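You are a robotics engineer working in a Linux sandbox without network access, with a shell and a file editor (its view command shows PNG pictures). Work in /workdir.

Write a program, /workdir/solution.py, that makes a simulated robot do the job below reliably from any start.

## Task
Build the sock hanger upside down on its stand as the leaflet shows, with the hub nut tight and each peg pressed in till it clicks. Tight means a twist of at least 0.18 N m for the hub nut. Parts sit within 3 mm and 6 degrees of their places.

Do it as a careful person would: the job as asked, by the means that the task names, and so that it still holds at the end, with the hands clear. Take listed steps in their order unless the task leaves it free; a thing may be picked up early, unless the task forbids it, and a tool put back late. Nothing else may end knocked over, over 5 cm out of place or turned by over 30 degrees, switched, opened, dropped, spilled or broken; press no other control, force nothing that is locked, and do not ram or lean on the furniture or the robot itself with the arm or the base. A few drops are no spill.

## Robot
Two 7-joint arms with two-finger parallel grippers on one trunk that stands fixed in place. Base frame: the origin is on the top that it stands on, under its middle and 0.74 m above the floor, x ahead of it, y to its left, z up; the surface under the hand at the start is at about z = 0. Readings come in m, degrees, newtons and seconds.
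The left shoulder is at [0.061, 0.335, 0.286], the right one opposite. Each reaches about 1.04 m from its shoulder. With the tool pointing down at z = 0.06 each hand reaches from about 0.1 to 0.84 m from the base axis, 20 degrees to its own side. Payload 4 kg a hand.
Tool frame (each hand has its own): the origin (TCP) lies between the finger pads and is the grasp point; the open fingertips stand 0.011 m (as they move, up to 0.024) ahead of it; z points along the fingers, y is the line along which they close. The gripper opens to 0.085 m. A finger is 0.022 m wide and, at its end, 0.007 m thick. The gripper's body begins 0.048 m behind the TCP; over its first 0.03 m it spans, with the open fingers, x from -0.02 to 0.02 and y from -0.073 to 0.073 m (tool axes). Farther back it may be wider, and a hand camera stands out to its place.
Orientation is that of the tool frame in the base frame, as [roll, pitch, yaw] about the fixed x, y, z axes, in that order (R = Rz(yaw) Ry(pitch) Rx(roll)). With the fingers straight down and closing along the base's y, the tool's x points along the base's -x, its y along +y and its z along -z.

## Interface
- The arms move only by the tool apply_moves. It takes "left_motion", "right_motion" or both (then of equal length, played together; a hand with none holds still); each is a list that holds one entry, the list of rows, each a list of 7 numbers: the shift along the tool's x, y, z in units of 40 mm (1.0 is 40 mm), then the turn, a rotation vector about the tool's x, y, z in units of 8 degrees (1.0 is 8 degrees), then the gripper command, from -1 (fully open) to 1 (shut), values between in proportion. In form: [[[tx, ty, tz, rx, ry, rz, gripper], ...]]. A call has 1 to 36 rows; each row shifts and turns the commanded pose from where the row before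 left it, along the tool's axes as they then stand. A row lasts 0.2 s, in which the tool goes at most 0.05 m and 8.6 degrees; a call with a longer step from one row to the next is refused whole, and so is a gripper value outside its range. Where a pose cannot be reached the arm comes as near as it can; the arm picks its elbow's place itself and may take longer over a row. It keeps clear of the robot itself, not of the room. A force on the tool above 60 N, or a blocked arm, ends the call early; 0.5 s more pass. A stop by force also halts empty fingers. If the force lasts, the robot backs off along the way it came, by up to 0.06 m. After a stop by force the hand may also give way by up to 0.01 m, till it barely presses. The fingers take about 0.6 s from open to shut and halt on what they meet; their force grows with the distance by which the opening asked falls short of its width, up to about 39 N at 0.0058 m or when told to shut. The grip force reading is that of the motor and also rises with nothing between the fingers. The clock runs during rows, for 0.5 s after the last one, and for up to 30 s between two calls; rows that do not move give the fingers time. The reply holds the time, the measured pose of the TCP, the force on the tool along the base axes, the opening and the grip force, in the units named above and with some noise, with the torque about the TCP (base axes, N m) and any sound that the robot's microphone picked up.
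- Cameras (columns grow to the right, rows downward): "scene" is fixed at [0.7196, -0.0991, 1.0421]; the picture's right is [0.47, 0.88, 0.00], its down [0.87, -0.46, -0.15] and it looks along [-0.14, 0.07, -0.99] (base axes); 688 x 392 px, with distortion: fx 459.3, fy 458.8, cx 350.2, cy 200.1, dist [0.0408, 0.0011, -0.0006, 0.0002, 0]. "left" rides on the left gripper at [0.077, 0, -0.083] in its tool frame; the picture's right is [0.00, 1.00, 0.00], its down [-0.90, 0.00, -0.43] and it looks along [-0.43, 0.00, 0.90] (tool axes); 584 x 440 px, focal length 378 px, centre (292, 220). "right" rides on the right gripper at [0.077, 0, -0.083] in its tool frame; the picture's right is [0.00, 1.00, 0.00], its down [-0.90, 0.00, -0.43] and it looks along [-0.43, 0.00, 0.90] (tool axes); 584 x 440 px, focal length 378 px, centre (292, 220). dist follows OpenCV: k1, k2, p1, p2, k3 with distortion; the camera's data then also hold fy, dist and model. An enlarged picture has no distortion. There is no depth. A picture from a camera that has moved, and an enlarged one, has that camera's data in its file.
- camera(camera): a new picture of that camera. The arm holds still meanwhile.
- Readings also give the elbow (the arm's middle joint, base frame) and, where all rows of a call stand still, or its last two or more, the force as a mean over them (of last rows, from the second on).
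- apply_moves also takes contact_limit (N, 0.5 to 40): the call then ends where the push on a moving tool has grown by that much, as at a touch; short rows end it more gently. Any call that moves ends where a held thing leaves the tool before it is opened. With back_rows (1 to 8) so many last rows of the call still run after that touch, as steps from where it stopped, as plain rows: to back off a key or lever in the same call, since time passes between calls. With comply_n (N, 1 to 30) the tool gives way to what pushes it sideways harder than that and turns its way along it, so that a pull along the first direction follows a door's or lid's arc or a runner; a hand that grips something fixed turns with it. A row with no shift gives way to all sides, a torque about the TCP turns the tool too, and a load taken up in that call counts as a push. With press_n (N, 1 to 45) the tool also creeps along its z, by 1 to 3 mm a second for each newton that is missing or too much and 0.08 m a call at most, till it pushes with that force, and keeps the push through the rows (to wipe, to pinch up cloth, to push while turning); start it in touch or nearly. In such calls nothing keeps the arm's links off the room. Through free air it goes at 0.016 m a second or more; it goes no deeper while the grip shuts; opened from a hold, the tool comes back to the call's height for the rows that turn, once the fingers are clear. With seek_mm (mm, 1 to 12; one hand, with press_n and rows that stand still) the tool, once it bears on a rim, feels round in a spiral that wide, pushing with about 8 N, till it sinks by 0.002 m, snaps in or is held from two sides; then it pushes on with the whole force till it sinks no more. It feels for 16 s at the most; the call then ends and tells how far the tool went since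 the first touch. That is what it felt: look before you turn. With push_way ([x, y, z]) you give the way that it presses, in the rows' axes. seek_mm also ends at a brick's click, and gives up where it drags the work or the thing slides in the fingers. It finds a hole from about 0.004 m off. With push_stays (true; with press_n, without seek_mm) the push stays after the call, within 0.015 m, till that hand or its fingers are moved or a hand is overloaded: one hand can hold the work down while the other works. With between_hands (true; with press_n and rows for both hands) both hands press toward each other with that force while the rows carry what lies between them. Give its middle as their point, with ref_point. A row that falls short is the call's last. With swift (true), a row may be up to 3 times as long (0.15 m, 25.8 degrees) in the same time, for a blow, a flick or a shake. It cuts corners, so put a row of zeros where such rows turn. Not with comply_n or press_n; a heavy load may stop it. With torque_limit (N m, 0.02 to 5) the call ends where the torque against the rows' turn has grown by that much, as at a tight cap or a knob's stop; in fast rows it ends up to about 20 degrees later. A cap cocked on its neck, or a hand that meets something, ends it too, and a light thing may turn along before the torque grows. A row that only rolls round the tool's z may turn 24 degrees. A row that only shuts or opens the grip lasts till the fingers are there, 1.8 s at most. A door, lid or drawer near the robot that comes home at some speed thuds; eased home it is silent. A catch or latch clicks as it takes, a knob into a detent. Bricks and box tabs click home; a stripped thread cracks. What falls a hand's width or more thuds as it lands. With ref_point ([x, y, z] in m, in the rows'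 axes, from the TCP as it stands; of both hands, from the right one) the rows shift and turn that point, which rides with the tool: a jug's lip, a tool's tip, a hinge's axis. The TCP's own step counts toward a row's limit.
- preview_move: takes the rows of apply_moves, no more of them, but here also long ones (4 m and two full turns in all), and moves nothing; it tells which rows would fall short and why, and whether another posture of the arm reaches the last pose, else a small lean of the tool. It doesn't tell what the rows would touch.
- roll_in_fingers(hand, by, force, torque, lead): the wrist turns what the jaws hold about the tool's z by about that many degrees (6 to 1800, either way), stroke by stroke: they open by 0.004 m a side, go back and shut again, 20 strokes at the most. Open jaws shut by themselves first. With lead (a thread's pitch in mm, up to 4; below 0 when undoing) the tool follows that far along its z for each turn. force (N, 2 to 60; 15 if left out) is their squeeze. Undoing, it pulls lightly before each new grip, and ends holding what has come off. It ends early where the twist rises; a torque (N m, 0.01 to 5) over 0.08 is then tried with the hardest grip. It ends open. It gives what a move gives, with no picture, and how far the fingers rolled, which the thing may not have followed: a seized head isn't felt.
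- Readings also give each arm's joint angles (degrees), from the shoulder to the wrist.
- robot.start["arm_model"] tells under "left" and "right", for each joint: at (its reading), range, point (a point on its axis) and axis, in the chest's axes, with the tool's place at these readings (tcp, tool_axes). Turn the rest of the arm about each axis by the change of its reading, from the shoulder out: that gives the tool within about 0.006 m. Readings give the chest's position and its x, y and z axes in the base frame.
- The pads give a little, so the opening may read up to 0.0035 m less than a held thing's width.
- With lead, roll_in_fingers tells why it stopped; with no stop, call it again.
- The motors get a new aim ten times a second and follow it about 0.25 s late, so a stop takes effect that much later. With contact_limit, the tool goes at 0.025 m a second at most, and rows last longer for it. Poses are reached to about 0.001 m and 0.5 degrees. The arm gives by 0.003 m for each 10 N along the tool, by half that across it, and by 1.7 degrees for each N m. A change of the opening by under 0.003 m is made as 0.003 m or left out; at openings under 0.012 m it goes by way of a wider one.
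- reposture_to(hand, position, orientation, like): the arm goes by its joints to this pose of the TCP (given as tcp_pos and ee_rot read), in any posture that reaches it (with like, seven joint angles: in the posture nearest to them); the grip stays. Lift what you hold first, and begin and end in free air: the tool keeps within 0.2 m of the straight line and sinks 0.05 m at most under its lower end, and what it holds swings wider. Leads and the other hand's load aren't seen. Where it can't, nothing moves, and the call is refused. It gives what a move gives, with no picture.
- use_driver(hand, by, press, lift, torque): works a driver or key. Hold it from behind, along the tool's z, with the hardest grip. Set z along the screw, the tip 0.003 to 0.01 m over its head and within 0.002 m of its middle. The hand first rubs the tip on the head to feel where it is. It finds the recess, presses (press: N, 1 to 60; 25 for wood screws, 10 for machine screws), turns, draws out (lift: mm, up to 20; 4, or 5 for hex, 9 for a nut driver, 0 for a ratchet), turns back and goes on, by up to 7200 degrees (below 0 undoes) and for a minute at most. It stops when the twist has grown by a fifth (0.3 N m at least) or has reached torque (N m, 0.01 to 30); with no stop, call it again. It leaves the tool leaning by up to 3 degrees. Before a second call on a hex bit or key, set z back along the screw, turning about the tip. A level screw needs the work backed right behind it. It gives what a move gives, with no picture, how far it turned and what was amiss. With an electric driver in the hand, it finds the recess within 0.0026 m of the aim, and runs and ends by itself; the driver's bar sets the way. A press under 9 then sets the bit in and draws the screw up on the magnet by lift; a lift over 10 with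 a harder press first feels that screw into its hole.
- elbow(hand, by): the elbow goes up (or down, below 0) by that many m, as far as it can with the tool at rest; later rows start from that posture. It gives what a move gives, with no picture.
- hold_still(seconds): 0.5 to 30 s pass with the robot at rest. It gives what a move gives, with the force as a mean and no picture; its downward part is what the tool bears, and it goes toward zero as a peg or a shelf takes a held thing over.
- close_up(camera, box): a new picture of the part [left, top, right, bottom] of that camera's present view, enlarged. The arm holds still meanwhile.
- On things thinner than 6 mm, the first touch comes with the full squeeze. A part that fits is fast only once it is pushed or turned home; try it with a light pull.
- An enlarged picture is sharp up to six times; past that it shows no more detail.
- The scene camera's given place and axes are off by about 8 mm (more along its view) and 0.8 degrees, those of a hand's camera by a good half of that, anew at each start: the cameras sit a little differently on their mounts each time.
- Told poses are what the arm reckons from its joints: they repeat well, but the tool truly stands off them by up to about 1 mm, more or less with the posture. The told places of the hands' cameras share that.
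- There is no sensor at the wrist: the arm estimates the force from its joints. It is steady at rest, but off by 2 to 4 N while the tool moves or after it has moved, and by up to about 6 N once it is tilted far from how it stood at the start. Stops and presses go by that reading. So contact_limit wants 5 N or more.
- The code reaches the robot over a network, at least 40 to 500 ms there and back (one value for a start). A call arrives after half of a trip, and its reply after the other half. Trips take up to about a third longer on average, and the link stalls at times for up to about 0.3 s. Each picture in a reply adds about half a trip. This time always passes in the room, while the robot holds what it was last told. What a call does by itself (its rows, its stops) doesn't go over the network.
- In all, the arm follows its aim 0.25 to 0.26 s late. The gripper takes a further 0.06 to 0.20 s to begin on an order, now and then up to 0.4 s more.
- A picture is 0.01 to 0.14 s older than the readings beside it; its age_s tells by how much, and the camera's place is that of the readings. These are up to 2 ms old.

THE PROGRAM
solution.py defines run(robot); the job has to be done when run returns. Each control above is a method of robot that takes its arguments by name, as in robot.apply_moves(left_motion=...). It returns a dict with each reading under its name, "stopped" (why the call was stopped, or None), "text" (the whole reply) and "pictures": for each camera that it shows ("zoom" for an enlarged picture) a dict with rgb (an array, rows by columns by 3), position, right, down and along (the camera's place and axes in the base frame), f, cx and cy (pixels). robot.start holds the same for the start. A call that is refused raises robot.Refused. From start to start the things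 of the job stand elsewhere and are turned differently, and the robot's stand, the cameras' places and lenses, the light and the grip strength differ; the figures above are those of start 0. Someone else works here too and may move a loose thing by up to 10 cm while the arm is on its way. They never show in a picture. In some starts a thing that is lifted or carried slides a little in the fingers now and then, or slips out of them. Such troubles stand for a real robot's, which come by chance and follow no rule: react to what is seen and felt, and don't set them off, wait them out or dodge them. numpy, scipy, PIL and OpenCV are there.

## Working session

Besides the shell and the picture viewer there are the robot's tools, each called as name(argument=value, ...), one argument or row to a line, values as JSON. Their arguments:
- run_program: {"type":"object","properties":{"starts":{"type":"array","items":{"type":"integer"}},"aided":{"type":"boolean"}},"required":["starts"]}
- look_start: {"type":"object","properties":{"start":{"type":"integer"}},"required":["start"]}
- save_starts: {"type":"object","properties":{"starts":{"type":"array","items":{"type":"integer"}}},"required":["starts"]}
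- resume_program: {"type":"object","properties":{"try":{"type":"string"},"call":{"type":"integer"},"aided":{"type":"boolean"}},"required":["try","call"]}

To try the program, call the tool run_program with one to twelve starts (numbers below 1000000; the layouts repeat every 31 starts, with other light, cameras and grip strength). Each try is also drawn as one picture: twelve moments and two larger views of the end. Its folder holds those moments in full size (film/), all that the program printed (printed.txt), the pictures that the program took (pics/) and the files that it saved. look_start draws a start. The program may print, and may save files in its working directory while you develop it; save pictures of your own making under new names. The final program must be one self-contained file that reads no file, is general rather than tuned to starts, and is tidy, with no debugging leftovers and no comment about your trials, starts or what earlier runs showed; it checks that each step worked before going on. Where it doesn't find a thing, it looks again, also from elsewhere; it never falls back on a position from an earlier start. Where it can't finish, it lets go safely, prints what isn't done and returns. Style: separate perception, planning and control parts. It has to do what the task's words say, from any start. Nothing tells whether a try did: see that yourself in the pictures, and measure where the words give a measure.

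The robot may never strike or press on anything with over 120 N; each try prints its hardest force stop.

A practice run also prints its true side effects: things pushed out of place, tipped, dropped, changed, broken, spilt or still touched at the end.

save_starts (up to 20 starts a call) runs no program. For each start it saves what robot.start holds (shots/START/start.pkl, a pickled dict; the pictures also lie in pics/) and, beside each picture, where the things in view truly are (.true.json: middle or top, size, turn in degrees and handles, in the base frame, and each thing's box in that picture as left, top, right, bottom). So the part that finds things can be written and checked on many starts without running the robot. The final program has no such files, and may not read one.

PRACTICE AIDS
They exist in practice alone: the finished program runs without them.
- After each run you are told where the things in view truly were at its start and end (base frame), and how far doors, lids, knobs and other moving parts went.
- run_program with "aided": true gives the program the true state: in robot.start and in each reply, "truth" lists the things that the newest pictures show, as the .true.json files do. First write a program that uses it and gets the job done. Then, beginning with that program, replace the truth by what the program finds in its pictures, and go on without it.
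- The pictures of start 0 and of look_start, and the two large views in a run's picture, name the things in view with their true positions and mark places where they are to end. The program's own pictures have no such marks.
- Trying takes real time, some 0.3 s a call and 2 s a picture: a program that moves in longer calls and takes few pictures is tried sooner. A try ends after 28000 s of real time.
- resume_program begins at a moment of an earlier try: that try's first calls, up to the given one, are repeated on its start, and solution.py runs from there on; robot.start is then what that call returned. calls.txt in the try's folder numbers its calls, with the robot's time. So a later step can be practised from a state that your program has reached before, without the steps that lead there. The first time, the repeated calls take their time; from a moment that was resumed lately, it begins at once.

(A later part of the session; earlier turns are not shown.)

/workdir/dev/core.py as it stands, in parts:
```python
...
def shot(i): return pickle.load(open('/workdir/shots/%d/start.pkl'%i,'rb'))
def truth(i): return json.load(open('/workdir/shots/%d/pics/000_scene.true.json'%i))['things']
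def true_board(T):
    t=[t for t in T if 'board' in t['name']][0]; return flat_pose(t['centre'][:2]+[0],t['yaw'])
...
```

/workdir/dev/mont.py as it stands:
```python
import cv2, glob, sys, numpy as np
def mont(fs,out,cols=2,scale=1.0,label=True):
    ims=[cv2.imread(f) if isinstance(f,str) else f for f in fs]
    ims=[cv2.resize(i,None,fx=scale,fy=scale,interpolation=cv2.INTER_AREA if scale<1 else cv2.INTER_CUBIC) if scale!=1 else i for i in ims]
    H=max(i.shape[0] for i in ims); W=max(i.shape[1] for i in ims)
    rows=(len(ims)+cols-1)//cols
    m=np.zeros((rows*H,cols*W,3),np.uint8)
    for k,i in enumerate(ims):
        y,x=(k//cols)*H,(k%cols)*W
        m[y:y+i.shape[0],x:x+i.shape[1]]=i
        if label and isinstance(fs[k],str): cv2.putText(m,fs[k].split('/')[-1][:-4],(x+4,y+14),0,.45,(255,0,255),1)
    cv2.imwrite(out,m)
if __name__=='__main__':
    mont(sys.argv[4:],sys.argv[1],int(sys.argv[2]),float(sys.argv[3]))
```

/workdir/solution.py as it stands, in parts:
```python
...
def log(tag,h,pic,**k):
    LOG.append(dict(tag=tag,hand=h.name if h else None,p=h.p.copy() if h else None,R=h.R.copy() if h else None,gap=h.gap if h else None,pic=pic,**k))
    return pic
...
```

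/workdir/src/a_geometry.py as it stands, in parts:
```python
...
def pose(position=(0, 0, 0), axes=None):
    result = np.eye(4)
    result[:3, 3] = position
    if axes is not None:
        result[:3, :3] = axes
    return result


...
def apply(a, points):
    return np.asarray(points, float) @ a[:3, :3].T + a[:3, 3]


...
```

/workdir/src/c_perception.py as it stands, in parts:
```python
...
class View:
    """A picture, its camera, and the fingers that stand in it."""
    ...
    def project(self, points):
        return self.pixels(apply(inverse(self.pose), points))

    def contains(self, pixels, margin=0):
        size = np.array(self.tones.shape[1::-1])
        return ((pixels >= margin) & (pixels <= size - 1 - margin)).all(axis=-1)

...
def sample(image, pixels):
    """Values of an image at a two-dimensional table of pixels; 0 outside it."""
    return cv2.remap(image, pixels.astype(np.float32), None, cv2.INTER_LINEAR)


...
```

View /workdir/pics/t5.png

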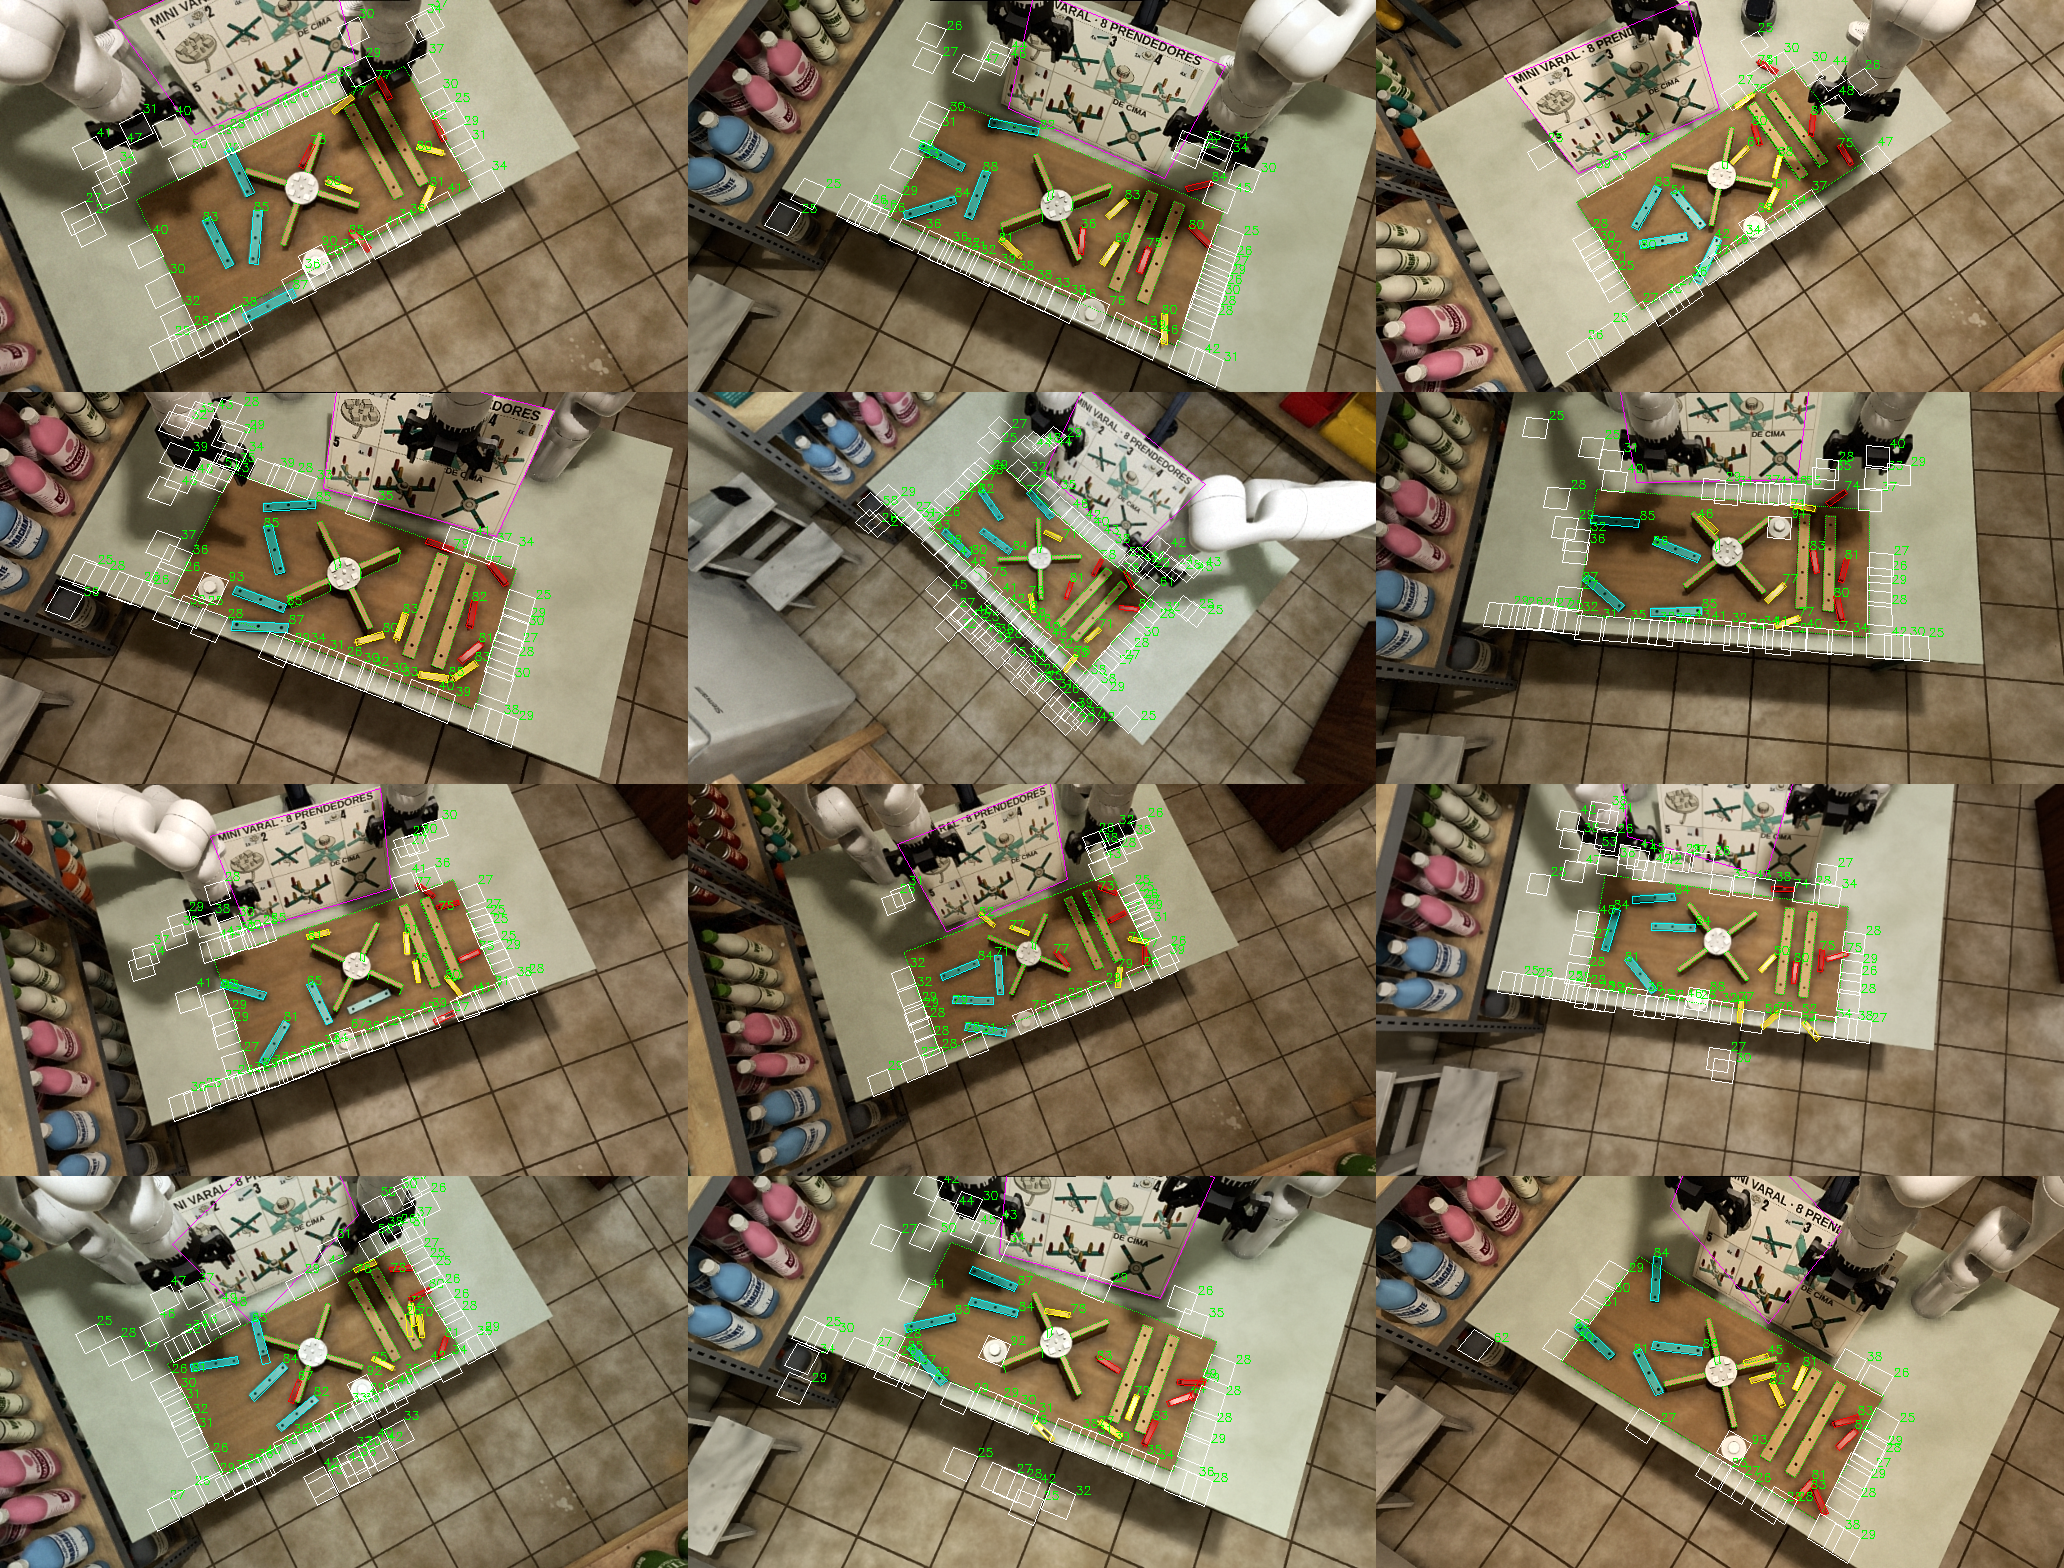

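```bash
cd /workdir/dev; cat >> core.py <<'EOF'
def tool_of(r,n): return pose(r[n+'_tcp_pos'],Rotation.from_euler('xyz',r[n+'_ee_rot'],degrees=True).as_matrix())
EOF
cat > t6.py <<'EOF'
from core import *
ims=[]
for i in (0,1,5,8,9,11):
    st=shot(i); T=truth(i); v=View(st['pictures']['scene'])
    light = np.log(v.tones.mean(axis=2) + 20)
    bh=cv2.morphologyEx(light, cv2.MORPH_BLACKHAT, np.ones((5, 5), np.uint8))
    ims.append(cv2.cvtColor(np.clip(bh*1500,0,255).astype(np.uint8),8)[:230])
mont(ims,'/workdir/pics/t5.png',cols=2,scale=1.3)
for i in range(12):
    st=shot(i); T=truth(i); B=true_board(T); out=[]
    for c in ('scene','left','right'):
        v=View(st['pictures'][c]); t=cv2.GaussianBlur(v.tones,(0,0),1.5)
        P=apply(B,[(x,y,0) for x in np.arange(-.5,.5,.02) for y in (-.185,.185)]+[(x,y,0) for x in(-.4,.4) for y in np.arange(-.15,.15,.02)])
        u=v.project(P); u=u[v.contains(u)]
        if len(u)<8: continue
        c=sample(t,u[None])[0]; c=c[c.max(1)>90]; sc=np.sqrt(c.max(1)+20)
        out.append('%5.1f %5.1f (%3d)'%(np.median((c[:,0]-c[:,1])/sc),np.median((c[:,1]-c[:,2])/sc),np.median(c[:,1])))
    print(i,' | '.join(out))
v=View(shot(6)['pictures']['scene']); print(v.tones[212:222:2,370:376:2].reshape(-1,3))
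EOF
python t6.py
```

```text
0   0.2   1.7 (177) |  -0.1   1.8 (196) |  -0.9   1.2 (175)
1  -0.0   1.8 (177) |   0.1   2.1 (165) |   0.2   2.3 (176)
2   0.5   1.8 (196) |   0.1   1.0 (190) |  -0.4   1.2 (195)
3   0.4   1.8 (172) |   0.4   1.9 (186) |   0.7   1.9 (163)
4  -0.3   1.1 (181) |   0.0   1.4 (183) |  -0.9   1.0 (226)
5   0.2   1.9 (163) |   0.2   1.9 (167) |   0.0   2.0 (194)
6   0.4   1.7 (174) |  -0.3   1.3 (180) |  -0.5   1.3 (187)
7   0.6   2.1 (151) |   0.7   2.4 (151) |  -0.1   2.1 (181)
8   0.2   1.5 (187) |  -0.2   1.2 (176) |  -0.4   1.4 (215)
9  -0.5   1.4 (187) |  -0.1   1.5 (192) |   0.1   2.2 (181)
10  -0.2   1.6 (198) |  -0.2   1.4 (181) |  -0.4   1.3 (161)
11   0.7   2.2 (184) |   0.1   2.0 (170) |   0.7   2.4 (185)
[[106. 114.  95.]
 [151. 177. 162.]
 [172. 209. 195.]
 [174. 214. 200.]
 [171. 213. 201.]
 [167. 208. 196.]
 [ 29.  64.  54.]
 [174. 213. 201.]
 [173. 215. 202.]
 [149. 185. 174.]
 [184. 221. 207.]
 [179. 210. 197.]
 [156. 186. 173.]
 [ 73.  89.  74.]
 [ 59.  54.  34.]]
```

View /workdir/pics/t5.png

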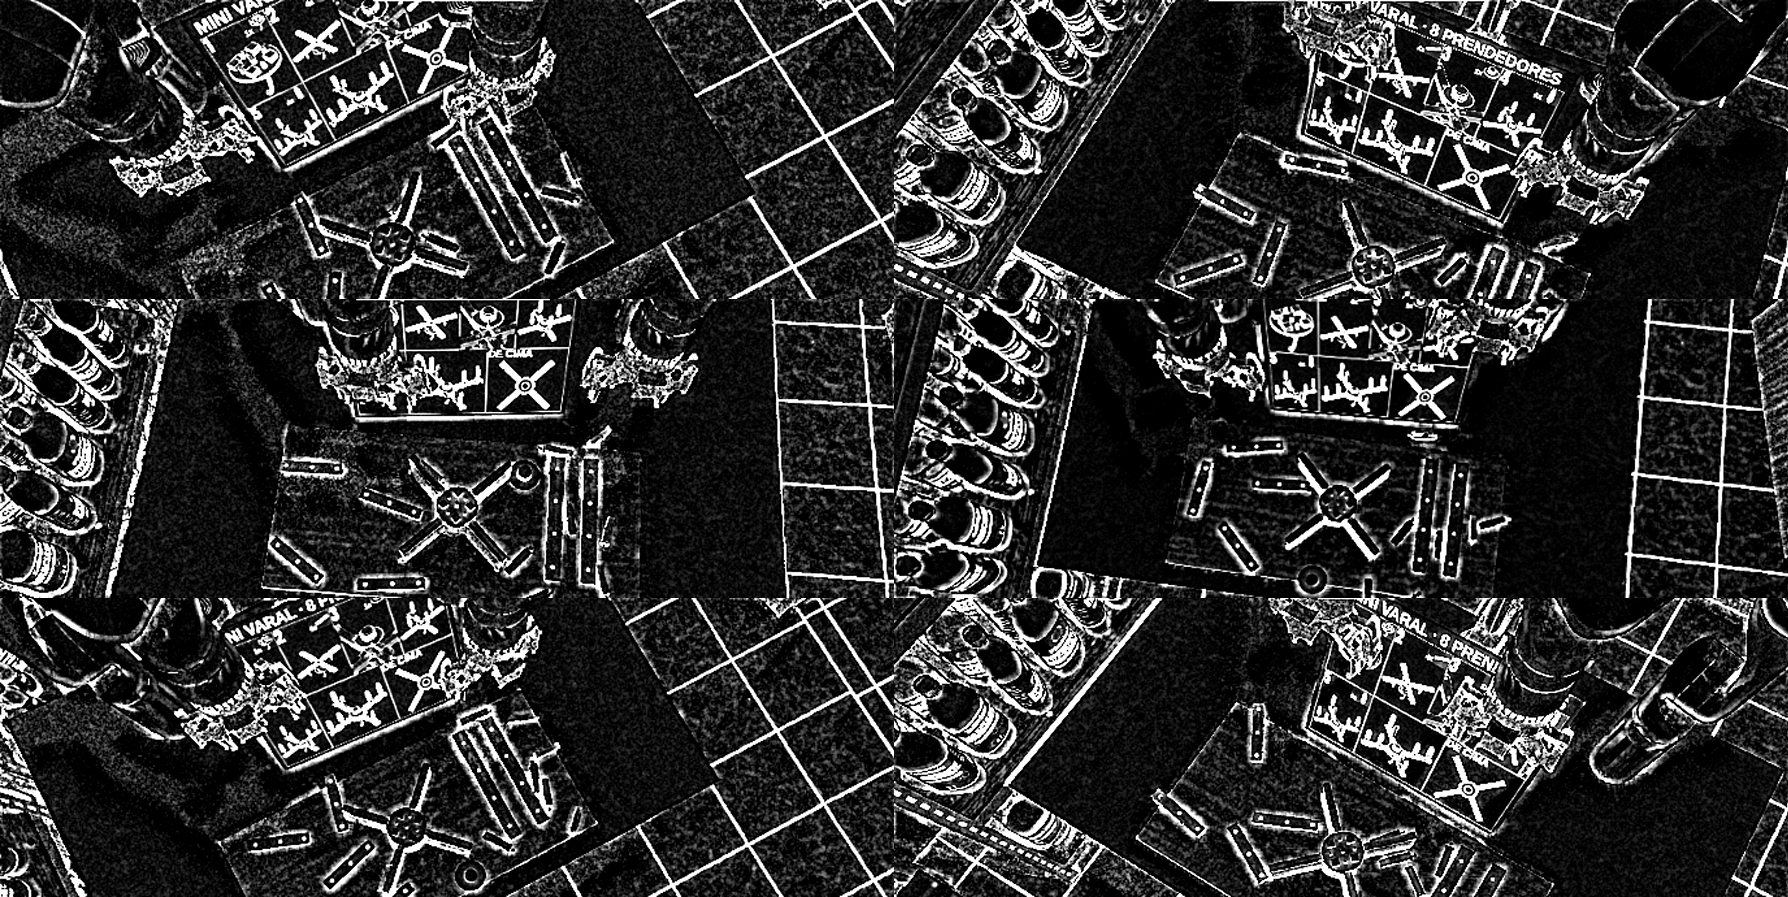

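```bash
cd /workdir; ls; ls src dev runs; wc src/*; cat src/a_geometry.py
```

```text
__pycache__
dev
old
pics
runs
shots
solution.py
src
start0
dev:
cal.pkl
core.py
dims.py
exp_common.py
fitcore.py
geometry0.py
lib0.py
lib1.py
mk.sh
model3.py
mont.py
showlog.py
t1.py
t2.py
t3.py
t4.py
t5.py
t6.py

runs:
002_start1
003_start1
004_start0
005_start3
006_start0
006_start4
006_start8
007_start3
008_start3
009_start3

src:
a_geometry.py
b_models.py
c_perception.py
  218   994  8093 src/a_geometry.py
  115   851  5381 src/b_models.py
  327  2223 17328 src/c_perception.py
  660  4068 30802 total
"""Build the sock hanger on its stand: four arms, the hub nut, four yellow and four red pegs.

Arms are laid on the hub pins and the nut is screwed down by one hand. Each peg is picked up
by one hand and passed to the other, which holds it end on and presses it in.

Parts of this file: geometry, models, perception, planning, control and the job itself.
Poses are 4 x 4 matrices; lengths are in m unless marked as mm; angles are in degrees.
"""
import itertools
from dataclasses import dataclass
from functools import lru_cache

import cv2
import numpy as np
from scipy.ndimage import gaussian_filter1d
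from scipy.spatial import ConvexHull
from scipy.spatial.transform import Rotation

# =============================================================================
# Geometry
# =============================================================================

MM = 0.001
UP = np.array([0.0, 0.0, 1.0])
SAME = np.eye(4)


def unit(v):
    v = np.asarray(v, float)
    return v / np.maximum(np.linalg.norm(v, axis=-1, keepdims=True), 1e-12)


def pose(position=(0, 0, 0), axes=None):
    result = np.eye(4)
    result[:3, 3] = position
    if axes is not None:
        result[:3, :3] = axes
    return result


def shift(x=0.0, y=0.0, z=0.0):
    return pose((x, y, z))


def turn(axis, degrees):
    """Rotation about the x, y or z axis."""
    result = np.eye(4)
    i, j = {"x": (1, 2), "y": (2, 0), "z": (0, 1)}[axis]
    cos, sin = np.cos(np.radians(degrees)), np.sin(np.radians(degrees))
    result[[i, i, j, j], [i, j, i, j]] = cos, -sin, sin, cos
    return result


def twist(six):
    """Pose from a shift and a rotation vector in degrees."""
    return pose(six[:3], Rotation.from_rotvec(six[3:6], degrees=True).as_matrix())


def untwist(a):
    return np.concatenate([a[:3, 3], Rotation.from_matrix(a[:3, :3]).as_rotvec(degrees=True)])


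def frame(position, z, x):
    """Pose with the given z axis and an x axis as near as can be to x."""
    z = unit(z)
    x = unit(np.asarray(x, float) - z * np.dot(x, z))
    return pose(position, np.column_stack([x, np.cross(z, x), z]))


def inverse(a):
    return pose(-a[:3, :3].T @ a[:3, 3], a[:3, :3].T)


def apply(a, points):
    return np.asarray(points, float) @ a[:3, :3].T + a[:3, 3]


def heading(degrees):
    return np.array([np.cos(np.radians(degrees)), np.sin(np.radians(degrees)), 0.0])


def yaw_of(v):
    return float(np.degrees(np.arctan2(v[1], v[0])))


def wrap(degrees, period=360.0):
    return (degrees + period / 2) % period - period / 2


def flat_pose(position, yaw):
    return pose(position) @ turn("z", yaw)


def tool_down(position, yaw):
    return frame(position, -UP, heading(yaw))


def distance(a, b):
    return float(np.linalg.norm(a[:3, 3] - b[:3, 3]))


def spacing_on_plan(a, b):
    return float(np.linalg.norm(a[:2, 3] - b[:2, 3]))


def angle(a, b):
    """Degrees between the orientations of two poses."""
    return float(np.degrees(np.arccos(np.clip(((a[:3, :3] * b[:3, :3]).sum() - 1) / 2, -1, 1))))


def angle_between(u, v):
    return float(np.degrees(np.arccos(np.clip(unit(u) @ unit(v), -1, 1))))


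def ramp(values, low, high):
    return np.clip((values - low) / (high - low), 0, 1)


def box(x0, x1, y0, y1, z0, z1):
    """Corners of a box given in mm."""
    return np.array(list(itertools.product((x0, x1), (y0, y1), (z0, z1))), float) * MM


def lathe(*profile, x=0.0, y=0.0, sides=24):
    """Corners of a convex round body about an upright axis, from (radius, z) pairs in mm."""
    t = np.linspace(0, 2 * np.pi, sides, endpoint=False)
    return np.vstack([np.column_stack([x + r * np.cos(t), y + r * np.sin(t), np.full(sides, z)])
                      for r, z in profile]) * MM


def prism(half_width, *outline):
    """Corners of a body that extends along x, from (y, z) pairs in mm."""
    return np.array([(x, y, z) for x in (-half_width, half_width) for y, z in outline]) * MM


def fourfold(corners):
    return [apply(turn("z", 90 * k), corners) for k in range(4)]


def padded(tables):
    """Stacks tables of unequal length by repeating their rows."""
    length = max(len(table) for table in tables)
    return np.array([np.resize(table, (length, table.shape[1])) for table in tables])


class Solid:
    """A set of convex bodies, kept as corners and face planes."""

    def __init__(self, corners, planes=None):
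        if planes is None:
            planes = [np.unique(ConvexHull(body).equations.round(7), axis=0) for body in corners]
        self.corners = corners if isinstance(corners, np.ndarray) else padded(corners)
        self.planes = planes if isinstance(planes, np.ndarray) else padded(planes)

    @staticmethod
    def union(solids):
        return Solid([body for s in solids for body in s.corners], [body for s in solids for body in s.planes])

    def first(self, count):
        return Solid(self.corners[:count], self.planes[:count])

    def at(self, place):
        normals = self.planes[..., :3] @ place[:3, :3].T
        offsets = self.planes[..., 3] - normals @ place[:3, 3]
        return Solid(apply(place, self.corners), np.dstack([normals, offsets]))

    def beyond(self, other):
        """For each pair of bodies, how far the other's lies outside the best face of this one's."""
        heights = self.planes[..., :3].reshape(-1, 3) @ other.corners.reshape(-1, 3).T
        heights = heights.reshape(self.planes.shape[:2] + other.corners.shape[:2]).min(axis=3)
        return (heights + self.planes[..., 3:]).max(axis=1)

    def gaps(self, other):
        """For each pair of bodies, a lower bound of their distance; below 0 where they overlap."""
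        return np.maximum(self.beyond(other), other.beyond(self).T)

    def hides(self, points, eye):
        """Which of the points lie behind or inside one of the bodies, as seen from eye."""
        normals = self.planes[..., :3]
        height = normals @ points.T + self.planes[..., 3:] + 0.1 * MM
        slope = normals @ (eye - points).T
        reach = -height / np.where(np.abs(slope) < 1e-12, 1e-12, slope)
        enter = np.where(slope < 0, reach, 0.0).max(axis=1)
        leave = np.where(slope >= 0, reach, 1.0).min(axis=1)
        return (np.maximum(enter, 0) < np.minimum(leave, 1)).any(axis=0)


class Shape:
    """The edges of convex bodies and of bores in them (x, y, z, radius in mm, and facing)."""

    def __init__(self, bodies, bores=(), spacing=1.0 * MM):
        self.solid, self.spacing, edges = Solid(bodies), spacing, []
        for corners in bodies:
            hull = ConvexHull(corners)
            normals = hull.equations[:, :3]
            for i, others in enumerate(hull.neighbors):
                for k, j in enumerate(others):
                    if j > i and normals[i] @ normals[j] < 0.9999:
                        a, b = corners[np.delete(hull.simplices[i], k)]
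                        edges.append((a, b, normals[i], normals[j]))
        for x, y, z, radius, facing in bores:
            rim = lathe((radius, z), x=x, y=y, sides=16)
            edges += [(a, b, facing * UP, -facing * UP) for a, b in zip(rim, np.roll(rim, 1, axis=0))]
        self.starts, self.ends, self.normals_a, self.normals_b = np.transpose(edges, (1, 0, 2))

    def visible_edges(self, eye):
        """Points and directions along the outlines and sharp edges that show from eye."""
        ways = unit(eye - (self.starts + self.ends) / 2)
        cos_a, cos_b = (self.normals_a * ways).sum(1), (self.normals_b * ways).sum(1)
        smooth = (self.normals_a * self.normals_b).sum(1) > 0.9
        shown = np.flatnonzero(np.where(smooth, cos_a * cos_b < 0, np.maximum(cos_a, cos_b) > 0.25))
        spans = self.ends[shown] - self.starts[shown]
        counts = np.ceil(np.linalg.norm(spans, axis=1) / self.spacing).astype(int)
        which = np.repeat(np.arange(len(shown)), counts)
        share = (np.arange(len(which)) - (np.cumsum(counts) - counts)[which] + 0.5) / counts[which]
        points = self.starts[shown][which] + spans[which] * share[:, None]
        seen = ~self.solid.hides(points, eye)
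        return points[seen], unit(spans)[which][seen]
```

```bash
cd /workdir; cat src/b_models.py
```

```text
# =============================================================================
# Models of the kit, of what stands around it and of the gripper (tables in mm)
# =============================================================================

# The board's origin is on the table under the hub; its x runs toward the two peg rails.
BOARD_TOP, STAND_TOP = 12 * MM, 76 * MM
SLAB = box(-350, 350, -165, 165, 0, 12)
RAILS = [box(x - 13, x + 13, -111, 134, 12, 23.5) for x in (185.3, 250.3)]
WALLS = [apply(turn("z", 45), wall) for wall in fourfold(box(36.3, 130, -6, 6, 12, 76))]
BOARD = Shape([SLAB] + RAILS + WALLS, spacing=5 * MM)
GROUND = Solid([box(-2000, 2000, -2000, 2000, -50, 0), SLAB] + RAILS)
STAND = Solid(WALLS + [lathe((38, 12), (38, 87), sides=8), lathe((4.5, 76), (4.5, 95.5), sides=8)])
HUB_ON_BOARD = shift(z=STAND_TOP) @ turn("z", 45)

# The hub's origin is the middle of its disc's top; its x runs through a pin.
HUB = Shape([lathe((36, -4.5), (36, 0), sides=48), lathe((4, 0), (4, 18.5), (3, 19.5), sides=12)]
            + fourfold(box(10.7, 23.8, 10.7, 23.8, 0, 9.2))
            + fourfold(lathe((3, 0), (3, 10), (2, 11), x=21, sides=12)), spacing=1.5 * MM)

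# The leaflet's origin is the middle of its lower edge; it leans back along its y.
SHEET = np.array([(-210, 0, 4), (210, 0, 4), (210, 150, 263), (-210, 150, 263)]) * MM
LEAFLET = Shape([np.vstack([SHEET, SHEET + [0, 0.5 * MM, 0]])], spacing=8 * MM)
EASEL = Solid([np.vstack([SHEET + [0, 0, 3 * MM], box(-210, 210, 0, 193, 0, 1)])])

# An arm's x runs outward, from its pin hole to its middle and outer peg holes.
PIN_HOLE, MIDDLE_HOLE, OUTER_HOLE = -50.7, -3.6, 46.4
ARM_BODY = box(-60.5, 60.5, -10, 10, -6, 6)
ARM_ON_HUB = shift(x=(21 - PIN_HOLE) * MM, z=6 * MM)

# The nut's origin is the middle of its underside.
NUT_ON_HUB, NUT_ON_STUD = shift(z=12 * MM), shift(z=19 * MM)

# A peg's z runs from its jaws to its stem; its flat flanks face along y.
PEG_HALF_LENGTH, PEG_COLLAR, PEG_STEM = 33.5 * MM, 24.4 * MM, 9.1 * MM
PEG_BODY = np.array([(sx * half, sy * 6.05, z) for half, z in ((3.1, -33.5), (5.75, -22.9), (8, 21.4))
                     for sx in (-1, 1) for sy in (-1, 1)]) * MM


@dataclass(frozen=True, eq=False)
class Kind:
    name: str
    count: int
    shape: Shape
    solid: Solid
    footprint: tuple
    """Length and width of the patch of colour that it shows from above."""


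PEG_SHAPE = Shape([PEG_BODY, lathe((8.25, 21.4), (8.25, 24.4)),
                   lathe((2.9, 24.4), (2.9, 32.7), (2.1, 33.5), sides=16)])
PEG_SOLID = Solid([box(-7, 7, -6.1, 6.1, -33.5, 21.4), lathe((8.6, 21.4), (8.6, 24.4), sides=8),
                   box(-2.9, 2.9, -2.9, 2.9, 24.4, 33.5)])
ARM = Kind("arm", 4, Shape([ARM_BODY], [(x, 0, 6, 3.55, 1) for x in (PIN_HOLE, MIDDLE_HOLE, OUTER_HOLE)]),
           Solid([ARM_BODY]), (121 * MM, 20 * MM))
NUT = Kind("hub nut", 1,
           Shape([lathe((29, 0), (29, 2.2), sides=48), lathe((14, 2.2), (14, 19), (12, 21), sides=32)]),
           Solid([lathe((30.5, 0), (30.5, 2.2), sides=8), lathe((15, 2.2), (15, 21), sides=8)]),
           (58 * MM, 58 * MM))
YELLOW_PEG = Kind("yellow peg", 4, PEG_SHAPE, PEG_SOLID, (61 * MM, 13 * MM))
RED_PEG = Kind("red peg", 4, PEG_SHAPE, PEG_SOLID, (61 * MM, 13 * MM))
KINDS = (ARM, NUT, YELLOW_PEG, RED_PEG)
PEG_HOLES = {YELLOW_PEG: MIDDLE_HOLE * MM, RED_PEG: OUTER_HOLE * MM}


@dataclass(eq=False)
class Part:
    kind: Kind
    pose: np.ndarray
    score: float = 1.0

    def solid(self):
        return self.kind.solid.at(self.pose)


def arm_seat(hub, index):
    return hub @ turn("z", 90 * index) @ ARM_ON_HUB


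def peg_seat(arm, kind):
    return arm @ shift(x=PEG_HOLES[kind], z=6 * MM + PEG_COLLAR) @ turn("x", 180)


TRUNK = Solid([lathe((75, 0), (75, 500), sides=8)])
FULL_OPENING = 85 * MM
CAMERA_ON_TOOL = pose((0.077, 0, -0.083), np.column_stack([(0, 1, 0), (-0.9027, 0, -0.4303), (-0.4303, 0, 0.9027)]))
FINGER_BODIES, SEEN_BODIES = 4, 10
"""How many of the gripper's first bodies are its fingers, and how many the hand camera can see."""


def fingertip(opening):
    """How far the fingertips stand ahead of the TCP."""
    return float(np.sqrt((57.5 * MM) ** 2 - (opening / 2 - 5.5 * MM) ** 2)) - 32.8 * MM


def gripper(opening):
    return gripper_for_mm(round(opening / MM))


@lru_cache(maxsize=None)
def gripper_for_mm(opening):
    y, z = opening / 2, fingertip(opening * MM) / MM
    crank = np.radians(33.8) - np.arcsin((y - 5) / 57.1)
    knee_y, knee_z = 30.6 + 31.8 * np.cos(crank), -83.4 + 31.8 * np.sin(crank)
    one_side = [prism(11, (y, z), (y + 7, z), (y + 7, z - 38), (y, z - 38)),
                prism(10, (y + 7, z - 5.5), (y + 11, z - 5.5), (y + 14, z - 9), (y + 14, z - 38), (y + 7, z - 38)),
                prism(13.5, (y + 2, z - 38), (y + 14, z - 36), (y + 30, z - 46), (y + 32, z - 56), (y + 2, z - 50)),
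                prism(13.5, (y + 20, z - 50), (y + 32, z - 49), (knee_y + 8, knee_z), (knee_y, knee_z - 8),
                      (knee_y - 8, knee_z)),
                prism(19.5, (y + 2, z - 40), (y + 13, z - 42), (19, -78), (7, -78))]
    return Solid([body * [1, side, 1] for body in one_side for side in (1, -1)]
                 + [box(-20, 20, -37, 37, -78, -48), box(-14, 14, -62, 62, -92, -72),
                    lathe((44, -140), (42, -78), sides=8), lathe((55, -230), (52, -140), sides=8),
                    box(40, 98, -25, 25, -120, -78)])
```

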